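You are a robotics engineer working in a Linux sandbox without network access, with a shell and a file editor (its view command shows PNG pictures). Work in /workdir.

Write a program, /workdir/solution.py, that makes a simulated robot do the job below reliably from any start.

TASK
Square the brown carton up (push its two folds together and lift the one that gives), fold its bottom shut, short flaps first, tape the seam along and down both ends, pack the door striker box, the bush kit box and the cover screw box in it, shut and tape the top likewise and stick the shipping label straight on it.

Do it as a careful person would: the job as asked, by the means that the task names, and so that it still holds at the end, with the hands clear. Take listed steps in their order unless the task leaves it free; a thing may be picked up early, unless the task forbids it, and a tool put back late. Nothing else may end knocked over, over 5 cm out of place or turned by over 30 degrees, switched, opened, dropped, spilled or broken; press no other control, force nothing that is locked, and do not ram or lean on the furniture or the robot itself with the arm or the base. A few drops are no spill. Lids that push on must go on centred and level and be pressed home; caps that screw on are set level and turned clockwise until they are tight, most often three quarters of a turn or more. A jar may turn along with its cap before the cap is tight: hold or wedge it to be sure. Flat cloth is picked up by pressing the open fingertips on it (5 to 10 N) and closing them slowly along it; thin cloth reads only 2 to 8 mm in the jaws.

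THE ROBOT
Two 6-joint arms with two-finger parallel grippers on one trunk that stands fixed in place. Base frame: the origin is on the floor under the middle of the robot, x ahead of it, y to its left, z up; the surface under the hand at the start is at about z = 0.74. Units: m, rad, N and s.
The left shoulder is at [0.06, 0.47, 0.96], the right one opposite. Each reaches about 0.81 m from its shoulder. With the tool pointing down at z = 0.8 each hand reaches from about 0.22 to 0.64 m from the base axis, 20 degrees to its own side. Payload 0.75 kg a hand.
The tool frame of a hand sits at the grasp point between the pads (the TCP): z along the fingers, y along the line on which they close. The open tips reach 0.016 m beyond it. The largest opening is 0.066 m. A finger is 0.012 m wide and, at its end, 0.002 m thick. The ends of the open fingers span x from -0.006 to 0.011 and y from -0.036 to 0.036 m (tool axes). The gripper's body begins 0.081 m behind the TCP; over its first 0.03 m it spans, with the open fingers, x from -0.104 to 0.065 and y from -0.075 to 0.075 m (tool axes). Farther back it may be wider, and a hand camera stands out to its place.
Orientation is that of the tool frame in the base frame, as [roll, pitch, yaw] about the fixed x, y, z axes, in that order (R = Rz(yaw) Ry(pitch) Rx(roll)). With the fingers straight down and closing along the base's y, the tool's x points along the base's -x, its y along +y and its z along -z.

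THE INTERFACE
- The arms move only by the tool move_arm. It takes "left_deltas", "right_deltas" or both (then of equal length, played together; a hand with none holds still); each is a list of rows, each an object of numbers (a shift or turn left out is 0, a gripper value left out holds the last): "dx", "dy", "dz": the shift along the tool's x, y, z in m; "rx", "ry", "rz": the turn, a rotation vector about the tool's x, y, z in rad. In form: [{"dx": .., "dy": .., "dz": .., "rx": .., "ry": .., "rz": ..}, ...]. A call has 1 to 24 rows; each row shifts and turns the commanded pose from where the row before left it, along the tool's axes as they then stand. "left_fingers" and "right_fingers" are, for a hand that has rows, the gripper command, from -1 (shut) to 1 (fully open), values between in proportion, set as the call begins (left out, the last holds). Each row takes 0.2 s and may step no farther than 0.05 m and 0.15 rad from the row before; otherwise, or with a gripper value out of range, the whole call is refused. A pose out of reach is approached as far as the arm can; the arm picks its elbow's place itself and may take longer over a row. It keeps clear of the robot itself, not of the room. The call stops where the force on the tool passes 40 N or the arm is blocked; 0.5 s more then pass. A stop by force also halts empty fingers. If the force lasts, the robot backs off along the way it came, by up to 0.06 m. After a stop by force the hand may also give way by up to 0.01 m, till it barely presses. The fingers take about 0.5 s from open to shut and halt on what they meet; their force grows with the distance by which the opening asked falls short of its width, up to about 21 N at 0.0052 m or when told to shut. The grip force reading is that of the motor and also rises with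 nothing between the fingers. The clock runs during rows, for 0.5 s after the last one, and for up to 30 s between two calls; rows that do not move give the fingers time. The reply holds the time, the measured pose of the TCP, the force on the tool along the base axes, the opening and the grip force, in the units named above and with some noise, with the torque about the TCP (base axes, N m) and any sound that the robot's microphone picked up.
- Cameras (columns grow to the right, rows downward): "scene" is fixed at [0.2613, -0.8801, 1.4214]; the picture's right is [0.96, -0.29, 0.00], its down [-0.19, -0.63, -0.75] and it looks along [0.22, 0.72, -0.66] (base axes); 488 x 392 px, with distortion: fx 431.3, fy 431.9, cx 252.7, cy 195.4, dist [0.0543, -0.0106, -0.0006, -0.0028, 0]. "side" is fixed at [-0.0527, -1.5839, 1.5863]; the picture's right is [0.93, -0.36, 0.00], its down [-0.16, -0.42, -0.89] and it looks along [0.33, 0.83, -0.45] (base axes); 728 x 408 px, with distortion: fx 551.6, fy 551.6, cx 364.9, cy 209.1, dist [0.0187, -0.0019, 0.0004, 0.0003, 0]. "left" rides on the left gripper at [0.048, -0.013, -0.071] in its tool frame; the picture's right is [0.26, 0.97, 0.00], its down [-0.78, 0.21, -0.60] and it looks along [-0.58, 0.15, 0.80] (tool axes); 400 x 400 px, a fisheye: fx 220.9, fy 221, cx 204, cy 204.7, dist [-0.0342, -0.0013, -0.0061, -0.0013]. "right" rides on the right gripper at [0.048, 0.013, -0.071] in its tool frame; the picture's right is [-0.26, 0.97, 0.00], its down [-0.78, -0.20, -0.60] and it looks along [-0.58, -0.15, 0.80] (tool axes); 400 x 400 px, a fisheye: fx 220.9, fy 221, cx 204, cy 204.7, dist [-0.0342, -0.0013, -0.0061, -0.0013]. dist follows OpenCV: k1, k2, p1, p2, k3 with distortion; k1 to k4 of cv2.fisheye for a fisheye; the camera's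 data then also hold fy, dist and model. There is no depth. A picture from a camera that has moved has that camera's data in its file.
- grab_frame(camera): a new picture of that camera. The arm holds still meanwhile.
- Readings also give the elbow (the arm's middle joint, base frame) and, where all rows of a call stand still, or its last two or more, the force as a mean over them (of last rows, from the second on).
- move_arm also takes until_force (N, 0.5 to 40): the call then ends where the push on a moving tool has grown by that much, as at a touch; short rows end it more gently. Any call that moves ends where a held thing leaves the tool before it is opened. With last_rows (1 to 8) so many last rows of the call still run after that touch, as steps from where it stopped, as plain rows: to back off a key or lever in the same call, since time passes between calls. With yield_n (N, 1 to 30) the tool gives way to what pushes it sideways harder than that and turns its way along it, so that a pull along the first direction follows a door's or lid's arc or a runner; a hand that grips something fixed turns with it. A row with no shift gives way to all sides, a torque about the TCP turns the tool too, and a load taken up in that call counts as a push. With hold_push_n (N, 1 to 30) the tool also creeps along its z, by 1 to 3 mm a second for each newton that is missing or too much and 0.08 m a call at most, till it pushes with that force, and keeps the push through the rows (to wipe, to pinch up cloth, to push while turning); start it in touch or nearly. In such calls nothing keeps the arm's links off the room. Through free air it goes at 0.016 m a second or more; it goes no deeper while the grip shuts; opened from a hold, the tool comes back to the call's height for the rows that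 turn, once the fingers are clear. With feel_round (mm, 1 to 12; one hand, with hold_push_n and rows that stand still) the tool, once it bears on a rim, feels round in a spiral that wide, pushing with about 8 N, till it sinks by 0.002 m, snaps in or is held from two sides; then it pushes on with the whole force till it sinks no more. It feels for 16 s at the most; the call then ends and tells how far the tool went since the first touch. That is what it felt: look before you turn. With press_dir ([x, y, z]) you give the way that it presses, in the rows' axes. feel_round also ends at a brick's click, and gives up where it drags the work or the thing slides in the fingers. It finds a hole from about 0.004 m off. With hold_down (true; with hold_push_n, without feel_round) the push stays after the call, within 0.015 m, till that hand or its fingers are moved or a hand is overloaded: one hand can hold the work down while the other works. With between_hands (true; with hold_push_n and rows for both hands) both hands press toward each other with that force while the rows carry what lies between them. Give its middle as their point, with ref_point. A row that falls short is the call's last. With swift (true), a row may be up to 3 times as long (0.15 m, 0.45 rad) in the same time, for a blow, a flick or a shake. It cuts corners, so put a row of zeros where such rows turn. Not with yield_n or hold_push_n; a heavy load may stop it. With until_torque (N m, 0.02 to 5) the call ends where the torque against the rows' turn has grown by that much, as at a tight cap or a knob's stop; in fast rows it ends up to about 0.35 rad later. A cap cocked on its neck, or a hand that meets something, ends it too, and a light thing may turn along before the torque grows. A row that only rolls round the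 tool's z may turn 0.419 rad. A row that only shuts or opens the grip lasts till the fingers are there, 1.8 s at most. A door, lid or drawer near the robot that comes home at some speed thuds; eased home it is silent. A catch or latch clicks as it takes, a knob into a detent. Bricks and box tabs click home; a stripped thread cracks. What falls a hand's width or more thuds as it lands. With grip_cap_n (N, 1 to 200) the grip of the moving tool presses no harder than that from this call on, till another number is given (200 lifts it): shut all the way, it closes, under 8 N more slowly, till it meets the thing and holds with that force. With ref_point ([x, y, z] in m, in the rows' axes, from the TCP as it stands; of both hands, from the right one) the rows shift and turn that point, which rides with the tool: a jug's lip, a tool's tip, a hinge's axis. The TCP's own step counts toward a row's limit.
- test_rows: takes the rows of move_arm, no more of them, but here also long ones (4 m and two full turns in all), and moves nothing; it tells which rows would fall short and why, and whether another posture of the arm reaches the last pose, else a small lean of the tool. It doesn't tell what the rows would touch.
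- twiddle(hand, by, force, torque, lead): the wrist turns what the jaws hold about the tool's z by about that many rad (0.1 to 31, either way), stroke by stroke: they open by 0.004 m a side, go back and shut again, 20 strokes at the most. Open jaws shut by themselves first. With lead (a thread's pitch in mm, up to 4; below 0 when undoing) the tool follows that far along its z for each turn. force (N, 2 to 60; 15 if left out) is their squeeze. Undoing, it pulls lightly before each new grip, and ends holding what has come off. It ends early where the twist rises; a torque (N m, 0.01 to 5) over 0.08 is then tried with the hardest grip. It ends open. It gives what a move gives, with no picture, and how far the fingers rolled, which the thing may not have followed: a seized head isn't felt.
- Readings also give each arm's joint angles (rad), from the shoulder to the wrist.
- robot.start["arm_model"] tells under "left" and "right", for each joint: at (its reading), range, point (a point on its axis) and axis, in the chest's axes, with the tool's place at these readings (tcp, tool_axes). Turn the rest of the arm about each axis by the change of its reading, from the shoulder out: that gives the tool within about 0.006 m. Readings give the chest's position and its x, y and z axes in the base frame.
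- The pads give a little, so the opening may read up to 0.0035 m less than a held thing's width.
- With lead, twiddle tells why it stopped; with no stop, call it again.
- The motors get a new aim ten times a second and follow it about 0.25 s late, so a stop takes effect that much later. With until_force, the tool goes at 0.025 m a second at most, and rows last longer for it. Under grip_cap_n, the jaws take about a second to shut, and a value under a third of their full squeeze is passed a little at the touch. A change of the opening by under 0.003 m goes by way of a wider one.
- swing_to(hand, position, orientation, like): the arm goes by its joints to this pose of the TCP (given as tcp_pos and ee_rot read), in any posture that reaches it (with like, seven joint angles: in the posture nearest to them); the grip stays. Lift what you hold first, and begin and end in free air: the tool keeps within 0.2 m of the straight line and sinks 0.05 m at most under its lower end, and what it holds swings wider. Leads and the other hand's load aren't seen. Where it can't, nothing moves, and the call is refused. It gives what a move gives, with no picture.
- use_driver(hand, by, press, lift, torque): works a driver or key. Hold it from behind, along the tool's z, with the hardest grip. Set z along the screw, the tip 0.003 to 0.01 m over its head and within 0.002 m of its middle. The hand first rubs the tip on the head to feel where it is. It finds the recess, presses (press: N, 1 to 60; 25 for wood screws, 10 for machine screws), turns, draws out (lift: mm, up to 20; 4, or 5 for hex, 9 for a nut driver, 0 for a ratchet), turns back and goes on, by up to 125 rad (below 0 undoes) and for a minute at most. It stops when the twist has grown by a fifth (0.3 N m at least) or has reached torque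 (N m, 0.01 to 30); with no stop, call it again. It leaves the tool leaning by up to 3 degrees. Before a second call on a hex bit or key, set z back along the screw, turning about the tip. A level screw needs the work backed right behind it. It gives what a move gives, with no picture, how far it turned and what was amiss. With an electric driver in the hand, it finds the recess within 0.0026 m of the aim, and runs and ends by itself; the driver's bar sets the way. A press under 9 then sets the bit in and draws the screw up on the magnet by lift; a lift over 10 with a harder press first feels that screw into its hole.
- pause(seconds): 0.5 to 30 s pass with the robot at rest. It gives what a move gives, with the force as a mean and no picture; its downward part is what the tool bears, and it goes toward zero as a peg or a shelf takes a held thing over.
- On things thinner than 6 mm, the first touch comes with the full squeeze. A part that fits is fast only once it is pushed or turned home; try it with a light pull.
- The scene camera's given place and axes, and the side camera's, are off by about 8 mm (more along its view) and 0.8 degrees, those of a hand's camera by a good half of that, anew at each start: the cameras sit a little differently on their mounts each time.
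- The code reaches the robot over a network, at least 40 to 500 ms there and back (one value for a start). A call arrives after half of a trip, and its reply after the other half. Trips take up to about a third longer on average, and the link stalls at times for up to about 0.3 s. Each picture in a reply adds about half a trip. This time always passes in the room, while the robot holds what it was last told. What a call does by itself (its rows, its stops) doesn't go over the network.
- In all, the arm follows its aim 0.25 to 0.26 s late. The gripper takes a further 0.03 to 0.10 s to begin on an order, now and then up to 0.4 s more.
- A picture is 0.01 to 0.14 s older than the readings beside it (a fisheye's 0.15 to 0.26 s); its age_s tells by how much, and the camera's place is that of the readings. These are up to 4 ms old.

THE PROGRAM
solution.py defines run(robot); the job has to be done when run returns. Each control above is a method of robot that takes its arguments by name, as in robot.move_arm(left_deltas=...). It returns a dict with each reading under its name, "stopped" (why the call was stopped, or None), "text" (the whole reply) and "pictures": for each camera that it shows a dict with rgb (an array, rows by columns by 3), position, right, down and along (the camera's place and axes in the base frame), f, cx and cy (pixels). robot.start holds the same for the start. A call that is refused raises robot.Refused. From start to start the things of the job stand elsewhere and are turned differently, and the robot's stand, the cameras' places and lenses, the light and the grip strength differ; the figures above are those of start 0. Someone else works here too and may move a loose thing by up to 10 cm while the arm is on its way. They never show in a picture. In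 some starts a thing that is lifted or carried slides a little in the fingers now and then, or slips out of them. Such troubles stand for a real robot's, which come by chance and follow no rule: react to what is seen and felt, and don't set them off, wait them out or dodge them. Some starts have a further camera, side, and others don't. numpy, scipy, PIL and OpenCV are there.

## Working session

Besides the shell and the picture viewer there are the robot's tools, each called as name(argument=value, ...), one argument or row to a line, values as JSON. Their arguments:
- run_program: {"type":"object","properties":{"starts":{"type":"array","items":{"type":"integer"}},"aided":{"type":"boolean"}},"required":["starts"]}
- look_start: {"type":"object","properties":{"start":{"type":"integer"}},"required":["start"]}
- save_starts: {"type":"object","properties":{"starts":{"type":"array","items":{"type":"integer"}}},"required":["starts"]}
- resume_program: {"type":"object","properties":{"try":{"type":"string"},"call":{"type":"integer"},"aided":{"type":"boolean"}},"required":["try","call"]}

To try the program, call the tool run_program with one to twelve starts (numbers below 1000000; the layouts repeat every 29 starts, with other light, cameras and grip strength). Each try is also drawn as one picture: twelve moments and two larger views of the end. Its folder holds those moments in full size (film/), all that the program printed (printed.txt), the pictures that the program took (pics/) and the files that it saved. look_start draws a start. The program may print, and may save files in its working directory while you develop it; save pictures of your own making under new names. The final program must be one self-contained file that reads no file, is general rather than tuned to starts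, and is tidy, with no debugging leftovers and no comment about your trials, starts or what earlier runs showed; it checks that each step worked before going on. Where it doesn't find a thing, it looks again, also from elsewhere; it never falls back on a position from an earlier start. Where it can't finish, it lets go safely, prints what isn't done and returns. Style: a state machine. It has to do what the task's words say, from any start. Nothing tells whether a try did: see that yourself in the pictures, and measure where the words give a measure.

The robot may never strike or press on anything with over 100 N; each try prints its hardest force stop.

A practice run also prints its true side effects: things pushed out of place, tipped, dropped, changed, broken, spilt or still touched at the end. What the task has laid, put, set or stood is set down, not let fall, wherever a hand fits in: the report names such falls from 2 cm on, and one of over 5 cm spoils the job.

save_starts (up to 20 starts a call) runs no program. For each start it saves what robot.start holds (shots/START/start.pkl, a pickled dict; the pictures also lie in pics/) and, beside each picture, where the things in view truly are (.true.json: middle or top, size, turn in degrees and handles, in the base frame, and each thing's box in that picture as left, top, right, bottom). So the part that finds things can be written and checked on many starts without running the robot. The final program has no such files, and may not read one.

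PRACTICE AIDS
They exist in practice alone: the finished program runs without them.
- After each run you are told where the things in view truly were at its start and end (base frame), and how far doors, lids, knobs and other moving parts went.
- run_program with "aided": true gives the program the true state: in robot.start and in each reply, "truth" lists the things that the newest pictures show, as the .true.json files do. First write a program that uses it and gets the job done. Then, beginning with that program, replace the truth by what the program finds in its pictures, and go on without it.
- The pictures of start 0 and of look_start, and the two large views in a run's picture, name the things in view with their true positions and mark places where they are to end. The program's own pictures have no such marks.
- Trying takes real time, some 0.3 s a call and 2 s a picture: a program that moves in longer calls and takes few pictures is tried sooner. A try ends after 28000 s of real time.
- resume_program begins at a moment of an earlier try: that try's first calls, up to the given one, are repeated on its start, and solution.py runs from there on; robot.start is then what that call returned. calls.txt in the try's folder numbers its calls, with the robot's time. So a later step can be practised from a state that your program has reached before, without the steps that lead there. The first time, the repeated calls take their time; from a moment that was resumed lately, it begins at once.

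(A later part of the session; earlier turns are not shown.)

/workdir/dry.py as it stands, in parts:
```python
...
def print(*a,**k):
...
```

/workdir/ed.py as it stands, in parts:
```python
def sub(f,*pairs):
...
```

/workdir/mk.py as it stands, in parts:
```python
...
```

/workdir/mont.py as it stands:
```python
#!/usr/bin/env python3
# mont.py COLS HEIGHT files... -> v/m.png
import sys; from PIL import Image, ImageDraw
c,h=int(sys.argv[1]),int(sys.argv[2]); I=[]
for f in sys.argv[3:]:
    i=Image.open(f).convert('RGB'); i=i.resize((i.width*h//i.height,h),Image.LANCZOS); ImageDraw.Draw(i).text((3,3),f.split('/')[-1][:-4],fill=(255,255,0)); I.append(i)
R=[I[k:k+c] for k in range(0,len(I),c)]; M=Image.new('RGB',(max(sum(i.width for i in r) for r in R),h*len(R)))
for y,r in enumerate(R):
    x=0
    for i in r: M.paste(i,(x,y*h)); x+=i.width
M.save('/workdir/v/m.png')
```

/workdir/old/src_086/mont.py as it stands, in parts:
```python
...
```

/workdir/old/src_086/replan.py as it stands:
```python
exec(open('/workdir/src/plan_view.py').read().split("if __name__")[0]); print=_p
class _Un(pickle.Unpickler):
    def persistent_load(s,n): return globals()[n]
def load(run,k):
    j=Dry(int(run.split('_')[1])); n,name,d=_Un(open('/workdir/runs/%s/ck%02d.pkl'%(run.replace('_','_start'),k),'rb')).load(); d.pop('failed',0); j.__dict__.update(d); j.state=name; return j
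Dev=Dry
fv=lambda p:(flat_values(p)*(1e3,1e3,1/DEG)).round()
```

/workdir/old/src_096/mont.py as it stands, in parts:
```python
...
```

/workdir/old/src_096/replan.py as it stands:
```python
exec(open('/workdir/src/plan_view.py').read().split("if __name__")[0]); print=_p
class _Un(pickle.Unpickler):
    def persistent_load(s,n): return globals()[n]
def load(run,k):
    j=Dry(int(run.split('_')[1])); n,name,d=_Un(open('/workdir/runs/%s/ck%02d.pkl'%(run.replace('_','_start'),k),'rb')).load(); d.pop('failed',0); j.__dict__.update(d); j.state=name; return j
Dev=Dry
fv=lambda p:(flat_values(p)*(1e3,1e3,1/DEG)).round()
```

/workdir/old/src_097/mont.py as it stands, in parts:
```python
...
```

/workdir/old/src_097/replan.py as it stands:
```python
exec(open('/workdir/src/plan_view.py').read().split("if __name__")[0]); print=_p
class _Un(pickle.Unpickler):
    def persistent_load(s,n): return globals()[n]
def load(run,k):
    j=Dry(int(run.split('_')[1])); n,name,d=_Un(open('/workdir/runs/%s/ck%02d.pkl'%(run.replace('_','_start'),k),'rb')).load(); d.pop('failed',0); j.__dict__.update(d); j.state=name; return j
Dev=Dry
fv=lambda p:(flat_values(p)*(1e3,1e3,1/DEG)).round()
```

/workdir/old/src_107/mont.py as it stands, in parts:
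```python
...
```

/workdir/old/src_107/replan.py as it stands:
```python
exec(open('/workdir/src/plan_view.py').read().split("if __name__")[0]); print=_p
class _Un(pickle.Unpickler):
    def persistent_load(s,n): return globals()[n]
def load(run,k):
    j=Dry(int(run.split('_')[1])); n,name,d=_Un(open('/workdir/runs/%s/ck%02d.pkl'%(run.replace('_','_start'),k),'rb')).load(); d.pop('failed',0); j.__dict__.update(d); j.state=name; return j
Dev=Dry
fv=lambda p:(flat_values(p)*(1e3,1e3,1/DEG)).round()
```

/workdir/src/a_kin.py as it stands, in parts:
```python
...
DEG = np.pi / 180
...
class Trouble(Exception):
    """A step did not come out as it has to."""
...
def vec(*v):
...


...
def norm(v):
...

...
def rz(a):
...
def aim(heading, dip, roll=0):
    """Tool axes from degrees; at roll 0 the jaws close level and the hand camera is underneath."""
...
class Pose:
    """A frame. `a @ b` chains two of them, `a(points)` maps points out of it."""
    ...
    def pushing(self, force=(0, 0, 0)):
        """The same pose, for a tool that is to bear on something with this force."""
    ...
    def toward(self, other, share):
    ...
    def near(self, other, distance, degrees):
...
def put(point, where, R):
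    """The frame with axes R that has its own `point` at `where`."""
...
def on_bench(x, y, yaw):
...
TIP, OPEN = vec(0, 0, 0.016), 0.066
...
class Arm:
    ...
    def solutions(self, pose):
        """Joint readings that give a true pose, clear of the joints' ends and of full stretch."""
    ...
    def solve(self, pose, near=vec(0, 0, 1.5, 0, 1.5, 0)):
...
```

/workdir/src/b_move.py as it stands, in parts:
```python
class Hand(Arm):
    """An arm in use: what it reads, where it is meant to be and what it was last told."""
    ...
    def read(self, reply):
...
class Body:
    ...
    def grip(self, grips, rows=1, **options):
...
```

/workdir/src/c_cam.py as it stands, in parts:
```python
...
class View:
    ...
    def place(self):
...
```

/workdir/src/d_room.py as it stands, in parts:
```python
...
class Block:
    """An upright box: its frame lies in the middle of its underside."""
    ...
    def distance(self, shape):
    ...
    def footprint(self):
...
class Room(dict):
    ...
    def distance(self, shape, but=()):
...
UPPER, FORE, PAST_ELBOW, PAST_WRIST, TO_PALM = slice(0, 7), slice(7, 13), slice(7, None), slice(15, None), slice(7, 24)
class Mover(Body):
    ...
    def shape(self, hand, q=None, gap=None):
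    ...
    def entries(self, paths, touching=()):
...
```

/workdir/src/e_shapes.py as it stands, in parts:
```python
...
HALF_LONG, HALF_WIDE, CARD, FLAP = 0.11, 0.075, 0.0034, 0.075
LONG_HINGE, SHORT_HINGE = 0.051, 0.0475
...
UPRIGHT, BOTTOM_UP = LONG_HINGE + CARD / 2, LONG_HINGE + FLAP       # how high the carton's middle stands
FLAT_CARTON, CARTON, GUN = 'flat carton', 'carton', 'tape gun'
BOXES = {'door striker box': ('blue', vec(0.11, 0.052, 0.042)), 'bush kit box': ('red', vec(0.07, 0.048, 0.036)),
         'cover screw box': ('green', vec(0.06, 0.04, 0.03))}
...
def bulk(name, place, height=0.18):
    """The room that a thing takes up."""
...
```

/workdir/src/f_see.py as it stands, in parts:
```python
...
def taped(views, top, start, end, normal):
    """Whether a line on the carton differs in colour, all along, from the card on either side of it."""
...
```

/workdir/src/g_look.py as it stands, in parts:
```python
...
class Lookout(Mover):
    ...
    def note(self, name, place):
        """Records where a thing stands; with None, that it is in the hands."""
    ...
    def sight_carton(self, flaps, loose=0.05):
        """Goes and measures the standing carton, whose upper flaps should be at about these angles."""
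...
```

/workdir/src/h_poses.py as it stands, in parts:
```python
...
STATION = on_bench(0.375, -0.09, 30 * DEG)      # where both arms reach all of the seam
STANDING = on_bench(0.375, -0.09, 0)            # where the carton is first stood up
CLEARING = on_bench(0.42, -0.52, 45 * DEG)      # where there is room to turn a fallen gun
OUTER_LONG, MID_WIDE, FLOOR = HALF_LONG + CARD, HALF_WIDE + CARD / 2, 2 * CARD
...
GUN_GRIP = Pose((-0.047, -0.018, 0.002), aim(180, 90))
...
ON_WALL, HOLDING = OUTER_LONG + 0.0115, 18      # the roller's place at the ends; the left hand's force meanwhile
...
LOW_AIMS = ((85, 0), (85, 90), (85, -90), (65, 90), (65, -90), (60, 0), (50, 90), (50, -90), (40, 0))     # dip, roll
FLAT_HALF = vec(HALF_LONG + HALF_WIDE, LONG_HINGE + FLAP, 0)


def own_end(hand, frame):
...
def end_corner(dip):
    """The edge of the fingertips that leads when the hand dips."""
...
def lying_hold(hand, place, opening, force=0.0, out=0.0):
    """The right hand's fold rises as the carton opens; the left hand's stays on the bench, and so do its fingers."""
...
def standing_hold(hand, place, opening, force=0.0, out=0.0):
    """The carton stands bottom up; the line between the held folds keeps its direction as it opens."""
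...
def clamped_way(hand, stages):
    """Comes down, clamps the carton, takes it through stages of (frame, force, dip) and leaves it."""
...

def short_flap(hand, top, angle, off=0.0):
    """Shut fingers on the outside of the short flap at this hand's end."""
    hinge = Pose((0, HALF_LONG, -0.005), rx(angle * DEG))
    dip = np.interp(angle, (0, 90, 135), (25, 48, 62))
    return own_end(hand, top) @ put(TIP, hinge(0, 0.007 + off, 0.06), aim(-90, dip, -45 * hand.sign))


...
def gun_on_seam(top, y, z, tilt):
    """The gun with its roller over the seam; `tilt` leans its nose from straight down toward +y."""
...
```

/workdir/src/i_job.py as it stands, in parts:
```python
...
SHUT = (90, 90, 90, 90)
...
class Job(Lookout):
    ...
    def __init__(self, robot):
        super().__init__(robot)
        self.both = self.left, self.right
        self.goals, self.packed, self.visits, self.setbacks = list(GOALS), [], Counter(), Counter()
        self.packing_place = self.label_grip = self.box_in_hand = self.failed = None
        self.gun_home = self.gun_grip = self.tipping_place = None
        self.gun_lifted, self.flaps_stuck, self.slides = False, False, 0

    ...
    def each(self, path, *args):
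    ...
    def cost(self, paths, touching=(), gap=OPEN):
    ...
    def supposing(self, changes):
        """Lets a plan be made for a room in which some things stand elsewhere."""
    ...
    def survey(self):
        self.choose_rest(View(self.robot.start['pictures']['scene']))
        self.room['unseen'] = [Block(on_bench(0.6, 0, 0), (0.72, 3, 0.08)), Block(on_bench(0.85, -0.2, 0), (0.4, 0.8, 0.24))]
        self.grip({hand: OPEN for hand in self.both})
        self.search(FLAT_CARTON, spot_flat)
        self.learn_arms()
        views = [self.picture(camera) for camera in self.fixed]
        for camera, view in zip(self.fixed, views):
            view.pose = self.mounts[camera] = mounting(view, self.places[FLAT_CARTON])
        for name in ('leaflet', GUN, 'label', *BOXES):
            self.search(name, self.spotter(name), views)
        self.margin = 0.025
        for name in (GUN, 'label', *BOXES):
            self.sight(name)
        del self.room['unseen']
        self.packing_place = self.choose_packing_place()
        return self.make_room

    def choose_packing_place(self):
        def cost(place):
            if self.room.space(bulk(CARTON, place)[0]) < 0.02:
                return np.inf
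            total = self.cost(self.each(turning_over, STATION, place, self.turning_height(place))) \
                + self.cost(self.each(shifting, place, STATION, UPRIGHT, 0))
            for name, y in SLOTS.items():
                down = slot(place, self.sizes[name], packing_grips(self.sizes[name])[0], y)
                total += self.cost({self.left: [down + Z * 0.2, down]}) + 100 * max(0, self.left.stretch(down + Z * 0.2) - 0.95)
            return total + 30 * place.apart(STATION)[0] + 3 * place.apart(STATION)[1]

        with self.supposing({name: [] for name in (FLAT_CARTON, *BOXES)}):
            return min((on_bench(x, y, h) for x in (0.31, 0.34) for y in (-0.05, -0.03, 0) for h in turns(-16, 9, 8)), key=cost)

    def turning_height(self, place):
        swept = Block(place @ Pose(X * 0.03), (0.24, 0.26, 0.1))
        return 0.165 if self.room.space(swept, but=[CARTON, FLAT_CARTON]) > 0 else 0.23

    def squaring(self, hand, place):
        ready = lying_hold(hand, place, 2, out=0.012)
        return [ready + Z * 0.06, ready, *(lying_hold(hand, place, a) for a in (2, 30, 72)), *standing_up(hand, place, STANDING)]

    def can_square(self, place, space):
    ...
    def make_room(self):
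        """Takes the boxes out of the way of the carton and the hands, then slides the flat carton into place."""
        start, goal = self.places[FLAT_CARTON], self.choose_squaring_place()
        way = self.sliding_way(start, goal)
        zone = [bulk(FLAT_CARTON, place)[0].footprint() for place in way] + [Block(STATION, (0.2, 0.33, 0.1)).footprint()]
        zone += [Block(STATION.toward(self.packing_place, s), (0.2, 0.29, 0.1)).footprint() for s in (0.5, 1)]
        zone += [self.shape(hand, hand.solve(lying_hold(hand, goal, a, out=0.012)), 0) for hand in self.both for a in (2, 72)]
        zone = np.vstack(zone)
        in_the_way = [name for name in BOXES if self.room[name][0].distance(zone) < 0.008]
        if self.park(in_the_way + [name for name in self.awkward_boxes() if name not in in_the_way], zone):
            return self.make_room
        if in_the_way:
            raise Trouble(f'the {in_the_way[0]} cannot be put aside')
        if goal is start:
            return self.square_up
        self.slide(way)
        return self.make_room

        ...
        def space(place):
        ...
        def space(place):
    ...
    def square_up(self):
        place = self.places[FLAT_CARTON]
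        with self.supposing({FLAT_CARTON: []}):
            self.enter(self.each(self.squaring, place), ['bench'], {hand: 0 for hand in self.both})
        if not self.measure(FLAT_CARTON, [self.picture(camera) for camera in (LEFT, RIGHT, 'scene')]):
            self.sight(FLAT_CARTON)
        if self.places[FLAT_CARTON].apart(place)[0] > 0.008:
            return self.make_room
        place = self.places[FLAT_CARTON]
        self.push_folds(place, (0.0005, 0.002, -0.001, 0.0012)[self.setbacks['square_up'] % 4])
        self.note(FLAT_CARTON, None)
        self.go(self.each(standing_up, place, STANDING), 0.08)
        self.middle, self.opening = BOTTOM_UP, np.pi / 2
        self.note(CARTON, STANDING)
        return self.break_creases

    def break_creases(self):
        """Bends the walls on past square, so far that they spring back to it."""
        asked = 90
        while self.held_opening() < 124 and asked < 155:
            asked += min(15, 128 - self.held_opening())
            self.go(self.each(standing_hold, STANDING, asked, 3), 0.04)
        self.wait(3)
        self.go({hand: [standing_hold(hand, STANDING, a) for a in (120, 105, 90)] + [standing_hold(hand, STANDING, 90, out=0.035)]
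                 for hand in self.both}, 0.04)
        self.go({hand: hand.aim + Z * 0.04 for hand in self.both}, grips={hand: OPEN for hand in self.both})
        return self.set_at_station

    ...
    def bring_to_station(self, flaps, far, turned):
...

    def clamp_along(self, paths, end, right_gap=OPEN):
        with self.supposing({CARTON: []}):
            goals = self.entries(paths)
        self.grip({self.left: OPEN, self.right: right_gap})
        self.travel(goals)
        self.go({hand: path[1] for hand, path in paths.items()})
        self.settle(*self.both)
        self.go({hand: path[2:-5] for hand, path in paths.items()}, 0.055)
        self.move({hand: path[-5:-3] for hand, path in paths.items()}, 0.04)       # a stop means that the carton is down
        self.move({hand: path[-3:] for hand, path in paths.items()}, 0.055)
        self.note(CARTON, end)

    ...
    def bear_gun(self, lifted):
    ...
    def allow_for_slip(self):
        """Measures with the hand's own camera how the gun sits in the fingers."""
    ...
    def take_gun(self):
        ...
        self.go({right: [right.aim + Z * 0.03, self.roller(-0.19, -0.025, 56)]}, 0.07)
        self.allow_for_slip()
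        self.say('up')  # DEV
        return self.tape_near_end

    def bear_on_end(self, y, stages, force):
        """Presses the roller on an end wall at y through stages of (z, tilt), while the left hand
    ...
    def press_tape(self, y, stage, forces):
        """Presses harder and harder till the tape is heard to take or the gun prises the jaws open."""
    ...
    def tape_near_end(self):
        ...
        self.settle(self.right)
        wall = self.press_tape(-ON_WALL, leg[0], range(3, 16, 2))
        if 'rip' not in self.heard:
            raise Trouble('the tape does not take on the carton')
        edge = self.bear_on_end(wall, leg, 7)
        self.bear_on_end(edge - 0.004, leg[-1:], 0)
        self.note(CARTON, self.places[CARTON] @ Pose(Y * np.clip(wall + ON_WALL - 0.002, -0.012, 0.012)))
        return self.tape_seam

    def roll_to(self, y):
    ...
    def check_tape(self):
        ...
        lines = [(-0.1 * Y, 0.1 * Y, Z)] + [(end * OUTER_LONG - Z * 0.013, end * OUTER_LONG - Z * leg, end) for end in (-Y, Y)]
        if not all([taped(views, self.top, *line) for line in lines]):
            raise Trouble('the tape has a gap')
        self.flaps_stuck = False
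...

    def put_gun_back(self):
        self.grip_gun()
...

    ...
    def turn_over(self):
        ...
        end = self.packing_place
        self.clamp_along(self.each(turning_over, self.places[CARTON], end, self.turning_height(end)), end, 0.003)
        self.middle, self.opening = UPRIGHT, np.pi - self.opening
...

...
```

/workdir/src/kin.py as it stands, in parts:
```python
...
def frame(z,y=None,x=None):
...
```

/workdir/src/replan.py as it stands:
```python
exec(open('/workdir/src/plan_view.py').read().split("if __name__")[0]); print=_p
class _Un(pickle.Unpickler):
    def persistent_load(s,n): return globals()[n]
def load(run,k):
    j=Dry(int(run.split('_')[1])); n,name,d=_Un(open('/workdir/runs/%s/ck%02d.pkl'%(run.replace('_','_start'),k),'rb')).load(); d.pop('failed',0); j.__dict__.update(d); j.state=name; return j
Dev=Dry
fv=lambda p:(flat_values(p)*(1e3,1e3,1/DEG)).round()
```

View /workdir/v/m.png

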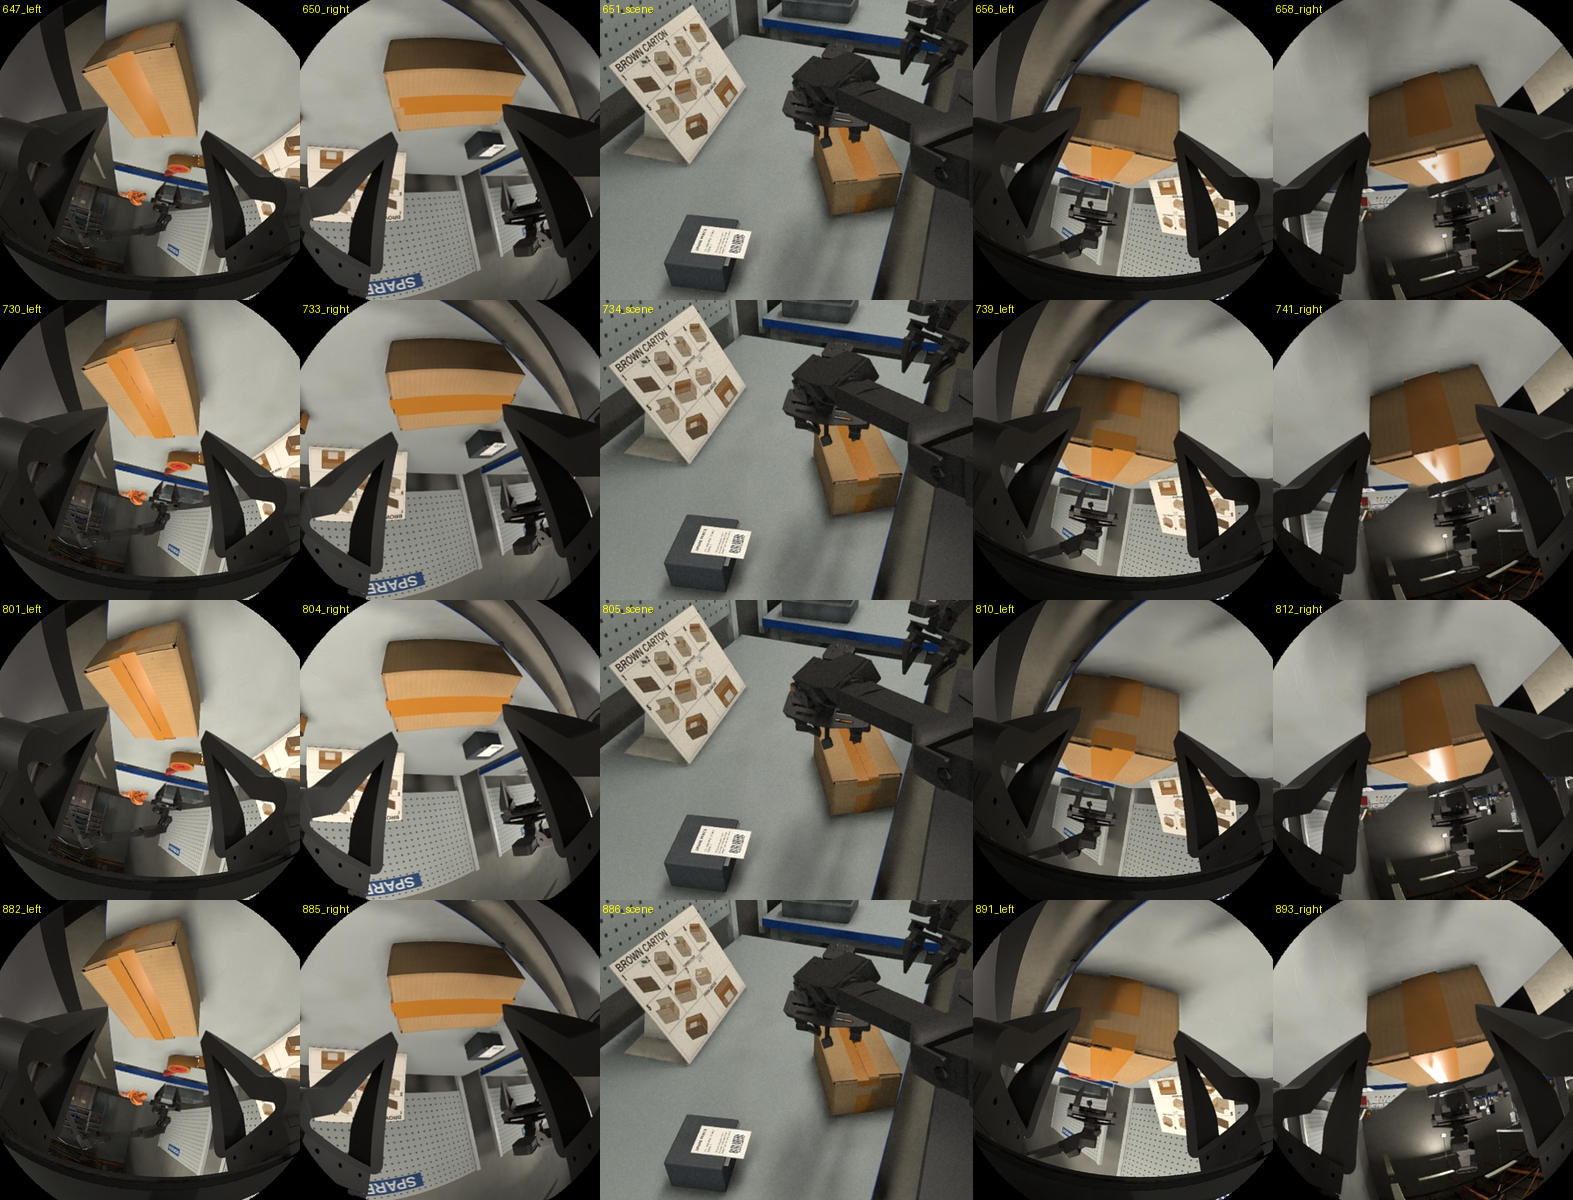

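```bash
cd /workdir; grep -n -E "^(GUN|ROLLER|HUB|HALF|CARD|FLAP|UPRIGHT|TIP|OPEN|GIVE|STICTION|JOINT)" -A1 src/a_kin.py src/e_shapes.py | cut -c1-220; grep -n "def gun_faces" -A12 src/e_shapes.py
```

```text
src/a_kin.py:135:TIP, OPEN = vec(0, 0, 0.016), 0.066
src/a_kin.py:136:JOINT_MIN = vec(-3.0, -1.77, 0.42, -3.0, -1.78, -3.0)
src/a_kin.py:137:JOINT_MAX = vec(3.0, 1.17, 3.05, 3.0, 2.15, 3.0)
src/a_kin.py:138:GIVE = vec(10, 2.4, 2.4, 9, 8, 9) * 1e-3            # rad that a joint yields per N m
src/a_kin.py:139:STICTION = vec(3.7, 11, 7.5, 3, 2, 4.5) * 1e-3      # rad that a moving joint trails by
src/a_kin.py-140-LENS = {LEFT: Pose((0.048, -0.0128, -0.0705), rot([-0.5438, -0.4187, 1.2638])),
--
src/e_shapes.py:5:HALF_LONG, HALF_WIDE, CARD, FLAP = 0.11, 0.075, 0.0034, 0.075
src/e_shapes.py-6-LONG_HINGE, SHORT_HINGE = 0.051, 0.0475
--
src/e_shapes.py:8:UPRIGHT, BOTTOM_UP = LONG_HINGE + CARD / 2, LONG_HINGE + FLAP       # how high the carton's middle stands
src/e_shapes.py-9-FLAT_CARTON, CARTON, GUN = 'flat carton', 'carton', 'tape gun'
--
src/e_shapes.py:13:HUB, ROLLER, GUN_HEIGHT = vec(0.036, 0.009, 0), vec(0.141, -0.051, 0.001), 0.029
src/e_shapes.py:14:GUN_RESTS = [Pose(Z * z, ry(pitch * DEG) @ rx(roll * DEG)) for z, pitch, roll in        # how the gun can lie on the bench
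src/e_shapes.py-15-             ((GUN_HEIGHT, 0, 0), (0.027, -3.8, 180), (0.049, -20.6, -90), (0.077, 25, -90), (0.087, 48.5, -90), (0.046, -6.8, 90))]
src/e_shapes.py:16:HUB_UP, HUB_DOWN = GUN_RESTS[:2]
src/e_shapes.py:17:GUN_BALLS = np.vstack([rod((-0.14, -0.018, 0), (-0.04, -0.018, 0), 0.018, 5), rod((0.036, 0.03, 0), (0.13, -0.04, 0), 0.029, 5)])
src/e_shapes.py-18-
74:def gun_faces(gun):
75-    """The red parts of the tape gun: its hub and its handle."""
76-    return [gun(disc(HUB + Z * 0.025, 0.037))] + cuboid(gun @ Pose((-0.0885, -0.018, -0.015)), (0.125, 0.02, 0.03))
77-
78-
79-def roll_and_handle(gun, eye):
80-    """What an eye sees of them; from one side, a grey plate hides most of the roll."""
81-    edge = 0.024 if unit(gun.inv(eye))[2] < -0.6 else -1
82-    upper, lower = (rim[rim[:, 1] > edge - 0.002] for rim in (disc(HUB + Z * z, 0.053) for z in (0.024, -0.024)))
83-    band = np.stack([upper, lower, np.roll(lower, 1, 0), np.roll(upper, 1, 0)], 1)
84-    return [gun(face) for face in (upper, lower, *band)] + gun_faces(gun)[1:]
85-
86-
```

```bash
cd /workdir && export OMP_NUM_THREADS=1 OPENBLAS_NUM_THREADS=1 && grep '^\[' runs/097_start100/out.txt | sed -n 26,33p; cat > /tmp/t.py <<'E'
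import sys; sys.argv=['x']
exec(open('/workdir/src/replan.py').read())
j=load('097_100',29); r=j.right; j.room[CARTON]=[]; j.gun_grip=GUN_GRIP; j.bear_gun(True)
print(j.state, r.goal.round(2))
for yaw in (-20,-10,0,10,20,30,45):
 for x in (0.33,0.375,0.42,0.46):
  o=[]
  for y in (-0.05,-0.09,-0.14,-0.19,-0.24,-0.3):
    top=on_bench(x,y,yaw*DEG)+Z*2*UPRIGHT; best=None
    for tilt in range(-58,-91,-4):
        p=gun_on_seam(top,ON_WALL,-0.045,tilt)@GUN_GRIP
        S=[q for q in r.solutions(p)]
        if not S or max(j.room.distance(j.shape(r,q,0.02)[PAST_ELBOW],['label',*BOXES,'leaflet']) for q in S)<0.0: break
        best=tilt
    o.append('%5s'%best)
  print(yaw,x,*o)
E
python3 /tmp/t.py
```

```text
[26] fold_long_flaps #499 t941 r798
[27] take_gun #535 t1008 r863
[28] tape_near_end #553 t1038 r898
[29] tape_seam #566 t1052 r919
[30] tape_far_end #579 t1078 r954
[31] lay_gun_down #592 t1094 r976
[32] check_tape #602 t1120 r1006
[33] put_gun_back #618 t1144 r1024
tape_seam [ 0.02  0.68  2.25 -0.44 -1.39  1.44]
-20 0.33  None  None  None  None   -58   -78
-20 0.375  None  None  None  None  None   -74
-20 0.42  None  None  None  None  None   -66
-20 0.46  None  None  None  None  None   -58
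-10 0.33  None  None  None  None   -70   -74
-10 0.375  None  None  None  None   -66   -82
-10 0.42  None  None  None  None   -62   -82
-10 0.46  None  None  None  None   -58   -74
0 0.33  None  None  None   -66   -74   -74
0 0.375  None  None  None   -66   -74   -74
0 0.42  None  None  None   -62   -78   -78
0 0.46  None  None  None   -58   -74   -90
10 0.33  None  None   -66   -66   -66   -66
10 0.375  None  None   -66   -74   -74   -74
10 0.42  None  None   -62   -74   -74   -74
10 0.46  None  None   -58   -74   -78   -78
20 0.33  None   -66   -66   -66   -66   -66
20 0.375  None   -66   -66   -66   -66   -66
20 0.42  None   -62   -74   -74   -74   -74
20 0.46  None   -62   -74   -74   -74   -74
30 0.33   -66   -66   -66   -66   -66   -66
30 0.375   -66   -66   -66   -66   -66   -66
30 0.42   -66   -66   -66   -66   -66   -66
30 0.46   -66   -74   -74   -74   -74   -74
45 0.33   -66   -66   -66   -66   -66   -66
45 0.375   -66   -66   -66   -66   -66   -66
45 0.42   -66   -66   -66   -66   -66   -66
45 0.46   -66   -66   -66   -66   -66   -66
```

```bash
cd /workdir && export OMP_NUM_THREADS=1 OPENBLAS_NUM_THREADS=1 && cat > /tmp/t.py <<'E'
import sys; sys.argv=['x']
exec(open('/workdir/src/replan.py').read())
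def clamp(hand, frame, force, dip, out=0.0, lag=0.0):
    s, edge = -hand.sign, end_corner(dip)
    pose = frame @ put(edge, (0, s * (OUTER_LONG + out), -edge[0]), aim(-90 * s - lag, dip))
    return pose.pushing(-s * force * frame.R @ Y)
print(Hand.__mro__, load('097_68',23).left.sign)
def spinning(hand,a,b,middle,reach,dip,share):
    o=[]
    fr=[a.toward(b,s)+Z*(middle+0.018) for s in np.linspace(0,1,7)]
    c=lambda f,F,out=0: clamp(hand,f,F,dip,out+reach-OUTER_LONG,share*f.yaw/DEG)
    return [c(fr[0],0,0.05)+Z*0.04,c(fr[0],0,0.02),*[c(f,8) for f in fr],c(fr[-1],0,0.025),c(fr[-1],0,0.06)+Z*0.05]
J=[load(*a) for a in (('097_68',23),('097_100',32))]
def c(j,a,b,*r): return ''.join('-' if x>20 else str(min(9,int(x))) for x in [j.cost({h:spinning(h,a,b,j.middle,*r)},(),0) for h in j.both])
for j in J: j.room[CARTON]=[]
for x,y in ((0.375,-0.09),(0.36,-0.06)):
  for dip in (35,45,55):
   for share in (0.3,0.5):
    for yaw in (45,52):
      P=lambda a:on_bench(x,y,a*DEG)
      print(x,y,dip,share,yaw,*[[c(j,STATION,P(yaw),OUTER_LONG,dip,share),c(j,P(yaw-90),P(yaw),HALF_WIDE+CARD,dip,share),c(j,P(yaw-90),STATION,OUTER_LONG,dip,share)] for j in J])
E
python3 /tmp/t.py; grep -n "sign" src/a_kin.py
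```

```text
(<class '__main__.Hand'>, <class '__main__.Arm'>, <class 'object'>) -1.0
0.375 -0.09 35 0.3 45 ['20', '-2', '-2'] ['70', '42', '--']
0.375 -0.09 35 0.3 52 ['31', '62', '22'] ['-1', '82', '32']
0.375 -0.09 35 0.5 45 ['10', '21', '11'] ['20', '11', '-2']
0.375 -0.09 35 0.5 52 ['20', '31', '11'] ['-1', '21', '12']
0.375 -0.09 45 0.3 45 ['40', '-4', '-4'] ['50', '32', '33']
0.375 -0.09 45 0.3 52 ['60', '62', '11'] ['81', '32', '22']
0.375 -0.09 45 0.5 45 ['10', '21', '11'] ['20', '21', '11']
0.375 -0.09 45 0.5 52 ['30', '31', '11'] ['51', '31', '12']
0.375 -0.09 55 0.3 45 ['10', '-2', '-2'] ['10', '34', '-4']
0.375 -0.09 55 0.3 52 ['10', '11', '11'] ['11', '32', '12']
0.375 -0.09 55 0.5 45 ['00', '11', '11'] ['10', '11', '12']
0.375 -0.09 55 0.5 52 ['10', '11', '01'] ['10', '21', '11']
0.36 -0.06 35 0.3 45 ['20', '53', '23'] ['-0', '43', '--']
0.36 -0.06 35 0.3 52 ['30', '72', '12'] ['-1', '92', '14']
0.36 -0.06 35 0.5 45 ['10', '21', '11'] ['40', '21', '1-']
0.36 -0.06 35 0.5 52 ['20', '31', '11'] ['-1', '31', '11']
0.36 -0.06 45 0.3 45 ['40', '56', '18'] ['-0', '53', '2-']
0.36 -0.06 45 0.3 52 ['40', '52', '13'] ['91', '-2', '12']
0.36 -0.06 45 0.5 45 ['30', '22', '13'] ['30', '31', '12']
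0.36 -0.06 45 0.5 52 ['40', '41', '11'] ['-1', '41', '11']
0.36 -0.06 55 0.3 45 ['10', '12', '13'] ['20', '45', '27']
0.36 -0.06 55 0.3 52 ['10', '12', '12'] ['30', '52', '13']
0.36 -0.06 55 0.5 45 ['00', '11', '11'] ['10', '22', '13']
0.36 -0.06 55 0.5 52 ['10', '11', '01'] ['30', '31', '11']
150:        self.sign = 1.0 if side == RIGHT else -1.0
151:        self.shoulder = vec(0.06, -0.47 * self.sign, 0.96)
163:        base = rz(self.sign * q[0])
165:        fore = base @ ry(q[1] + q[2]) @ rz(self.sign * q[3])
167:        R = fore @ ry(q[4]) @ rz(self.sign * q[5])
168:        s = self.sign
191:        M, s = (rz(heading) @ ry(lean + bend)).T @ pose.R, self.sign
```

```bash
cd /workdir && ls runs/107_start123/pics/*.png | sed 's/.*\///; s/.png//' | sed -n 44,69p | tr '\n' ' '; P=runs/107_start123/pics; ./mont.py 6 260 $P/{606,617,635,684,694,702,767,778,784,790,839,843}_right.png
```

```text
290_right 291_scene 296_right 304_right 308_right 315_right 319_right 326_right 329_right 330_scene 334_right 343_right 354_right 364_right 380_right 386_right 391_left 394_right 395_scene 399_left 401_right 417_left 420_right 421_scene 429_left 447_left 
```

View /workdir/v/m.png

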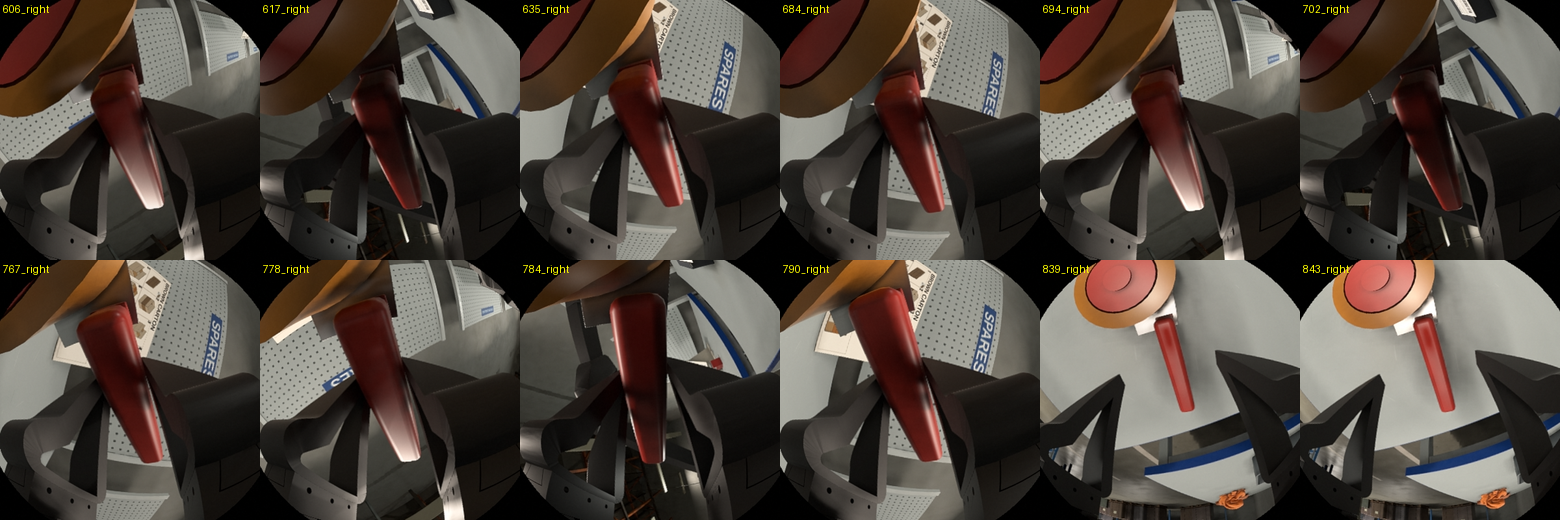

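```bash
cd /workdir && export OMP_NUM_THREADS=1 OPENBLAS_NUM_THREADS=1 && python3 - <<'E'
from ed import *
sub('h',"STANDING = on_bench(0.375, -0.09, 0)            # where the carton is first stood up\n","",
"FLAT_HALF = vec(HALF_LONG + HALF_WIDE, LONG_HINGE + FLAP, 0)\n","FLAT_HALF = vec(HALF_LONG + HALF_WIDE, LONG_HINGE + FLAP, 0)\nOVERBENT = (0.165, 0.3, 0.1)                    # the room that the carton needs while its creases are broken\n",
"def short_flap(hand",'''def spinning(hand, start, end, middle, reach):
    """Shut fingers in the middle of a wall, `reach` from the carton's axis, turn it; the hand turns half as far."""
    side, frames = -hand.sign * Y, (start.toward(end, s) + Z * (middle + 0.016) for s in np.linspace(0, 1, 9))
    return clamped_way(hand, [(put(side * OUTER_LONG, frame(side * reach), rz(frame.yaw / 2)), 7, 55) for frame in frames])


def short_flap(hand''')
sub('i',"self.packing_place = self.label_grip","self.standing_place = self.packing_place = self.label_grip",
"        self.packing_place = self.choose_packing_place()\n        return self.make_room\n",
'''        with self.supposing({name: [] for name in (FLAT_CARTON, *BOXES)}):
            self.standing_place, self.packing_place = self.choose_standing_place(), self.choose_packing_place()
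        return self.make_room

    def choose_standing_place(self):
        def cost(place):
            holds = {hand: [standing_hold(hand, place, 135), standing_hold(hand, place, 90, out=0.035)] for hand in self.both}
            return self.cost(holds, gap=0) + 500 * max(0, 0.025 - self.room.space(Block(place, OVERBENT))) + 50 * norm(place.p - STATION.p)

        return min((Pose(STATION.p - vec(x, y, 0)) for x in (0, 0.015, 0.03) for y in (0, 0.03, 0.06, 0.09)), key=cost)
''',
'''        with self.supposing({name: [] for name in (FLAT_CARTON, *BOXES)}):
            return min((on_bench(x, y, h) for''','''        return min((on_bench(x, y, h) for''',
'''        zone = [bulk(FLAT_CARTON, place)[0].footprint() for place in way] + [Block(STATION, (0.2, 0.33, 0.1)).footprint()]
        zone += [Block(STATION.toward(self.packing_place, s), (0.2, 0.29, 0.1)).footprint() for s in (0.5, 1)]
        zone += [self.shape(hand, hand.solve(lying_hold(hand, goal, a, out=0.012)), 0) for hand in self.both for a in (2, 72)]
        zone = np.vstack(zone)
''','''        blocks = [bulk(FLAT_CARTON, place)[0] for place in way] + [Block(self.standing_place, OVERBENT), Block(STATION, (0.2, 0.33, 0.1))]
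        blocks += [Block(STATION.toward(self.packing_place, s), (0.2, 0.29, 0.1)) for s in (0.5, 1)]
        arms = [self.shape(hand, hand.solve(lying_hold(hand, goal, a, out=0.012)), 0) for hand in self.both for a in (2, 72)]
        zone = np.vstack([*map(Block.footprint, blocks), *arms])
''',
"self.each(standing_up, place, STANDING)","self.each(standing_up, place, self.standing_place)",
"self.note(CARTON, STANDING)","self.note(CARTON, self.standing_place)",
"        asked = 90\n","        place, asked = self.standing_place, 90\n",
"standing_hold, STANDING, asked","standing_hold, place, asked",
"[standing_hold(hand, STANDING, a) for a in (120, 105, 90)] + [standing_hold(hand, STANDING, 90, out=0.035)]","[standing_hold(hand, place, a) for a in (120, 105, 90)] + [standing_hold(hand, place, 90, out=0.035)]",
"def clamp_along(self, paths, end, right_gap=OPEN):\n        with self.supposing({CARTON: []}):\n            goals = self.entries(paths)\n        self.grip({self.left: OPEN, self.right: right_gap})\n",
"def clamp_along(self, paths, end, gaps=(OPEN, OPEN)):\n        self.grip(dict(zip(self.both, gaps)))\n        with self.supposing({CARTON: []}):\n            goals = self.entries(paths)\n",
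"self.turning_height(end)), end, 0.003)","self.turning_height(end)), end, (OPEN, 0.003))",
"""        if not all([taped(views, self.top, *line) for line in lines]):
""","""        seam, near_end, far_end = (taped(views, self.top, *line) for line in lines)
        if near_end and not far_end:
            self.turn_round()
        if not (seam and near_end and far_end):
""",
"    def put_gun_back(self):",'''    def turn_round(self):
        """Turns the shut carton end for end, if there is room: the tape takes best on the end where the gun begins."""
        end, across = Pose(STATION.p, rz(49 * DEG)), Pose(R=rz(np.pi / 2))
        if self.room.distance(np.array([[*end(0, 0, 0.03), 0.145]]), ['bench', CARTON]) > 0:
            self.clamp_along(self.each(spinning, self.places[CARTON], end, self.middle, OUTER_LONG), end, (0, 0))
            start = self.sight_carton(SHUT) @ across.inv
            self.clamp_along(self.each(spinning, start, end, self.middle, HALF_WIDE + CARD), end @ across.inv, (0, 0))
            self.clamp_along(self.each(spinning, self.sight_carton(SHUT), STATION, self.middle, OUTER_LONG), STATION, (0, 0))
            self.bring_to_station(SHUT, 0.015, 5)

    def put_gun_back(self):''',
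"""        wall = self.press_tape(-ON_WALL, leg[0], range(3, 16, 2))
""","""        gap, wall = self.right.gap, self.press_tape(-ON_WALL, leg[0], range(3, 16, 2))
""",
"""        edge = self.bear_on_end(wall, leg, 7)
""","""        edge = self.bear_on_end(wall, leg, 7)
        if self.right.gap > gap + 0.0005:       # the tape has drawn the gun's nose down
            self.allow_for_slip()
            edge = self.bear_on_end(wall, leg[-1:], 7)
""",
"""        self.allow_for_slip()
        self.say('up')  # DEV
""","""        self.allow_for_slip()
        self.say('up')  # DEV
        if not self.gun_grip.near(GUN_GRIP, 0.012, 10):
            raise Trouble('the tape gun has slid in the fingers')
""")
E
grep -h "in hand" runs/09[67]_*/out.txt | tr -d '[]' | python3 -c "
import sys,numpy as np
A=np.array([[float(x) for x in l.split()[2:]] for l in sys.stdin]); print(len(A)); 
for v in (A[:,0],np.linalg.norm(A[:,1:4],axis=1),np.linalg.norm(A[:,4:],axis=1)): print(np.percentile(v,[0,5,50,90,97,100]).round(2))"
cat > /tmp/t.py <<'E'
import sys; sys.argv=['x']
exec(open('/workdir/src/replan.py').read())
for n in range(29):
    j=Dry(n); j.note('label',j.true['label']); j.note(GUN,j.true[GUN]); t=time.time(); p=j.choose_standing_place()
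    print(n,fv(p)[:2],round(j.room.space(Block(p,OVERBENT))*1e3),round(j.room.distance(np.array([[*STATION(0,0,0.03),0.145]]),['bench'])*1e3),end=' | ')
E
python3 /tmp/t.py
```

```text
187
[0.37 0.67 0.88 0.99 1.   1.  ]
[0.17 0.94 2.2  4.12 5.28 6.13]
[0.22 0.49 1.36 3.06 5.66 8.23]
0 [375. -90.] 80 31 | 1 [375. -90.] 98 35 | 2 [375. -90.] 67 35 | 3 [375. -90.] 98 35 | 4 [375. -90.] 98 35 | 5 [375. -90.] 98 35 | 6 [375. -90.] 89 35 | 7 [375. -90.] 98 35 | 8 [375. -90.] 98 35 | 9 [375. -90.] 58 35 | 10 [375. -90.] 98 35 | 11 [360. -90.] 83 35 | 12 [375. -90.] 79 33 | 13 [375. -90.] 89 35 | 14 [375. -90.] 98 35 | 15 [375. -90.] 79 35 | 16 [375. -90.] 98 35 | 17 [375. -90.] 98 35 | 18 [375. -90.] 98 35 | 19 [375. -90.] 98 35 | 20 [375. -90.] 98 35 | 21 [375. -90.] 98 35 | 22 [375. -90.] 56 35 | 23 [375. -90.] 49 35 | 24 [375. -90.] 98 35 | 25 [360. -90.] 23 22 | 26 [375. -90.] 89 35 | 27 [ 345. -150.] 29 -33 | 28 [375. -90.] 98 35 | 
```

```bash
cd /workdir && ./mk.py from=097_68:23 fails=3 stop=take_gun
```

```text
097_start68 ['[23] check_tape #384 t597 r592\n']
built 2609 lines
```

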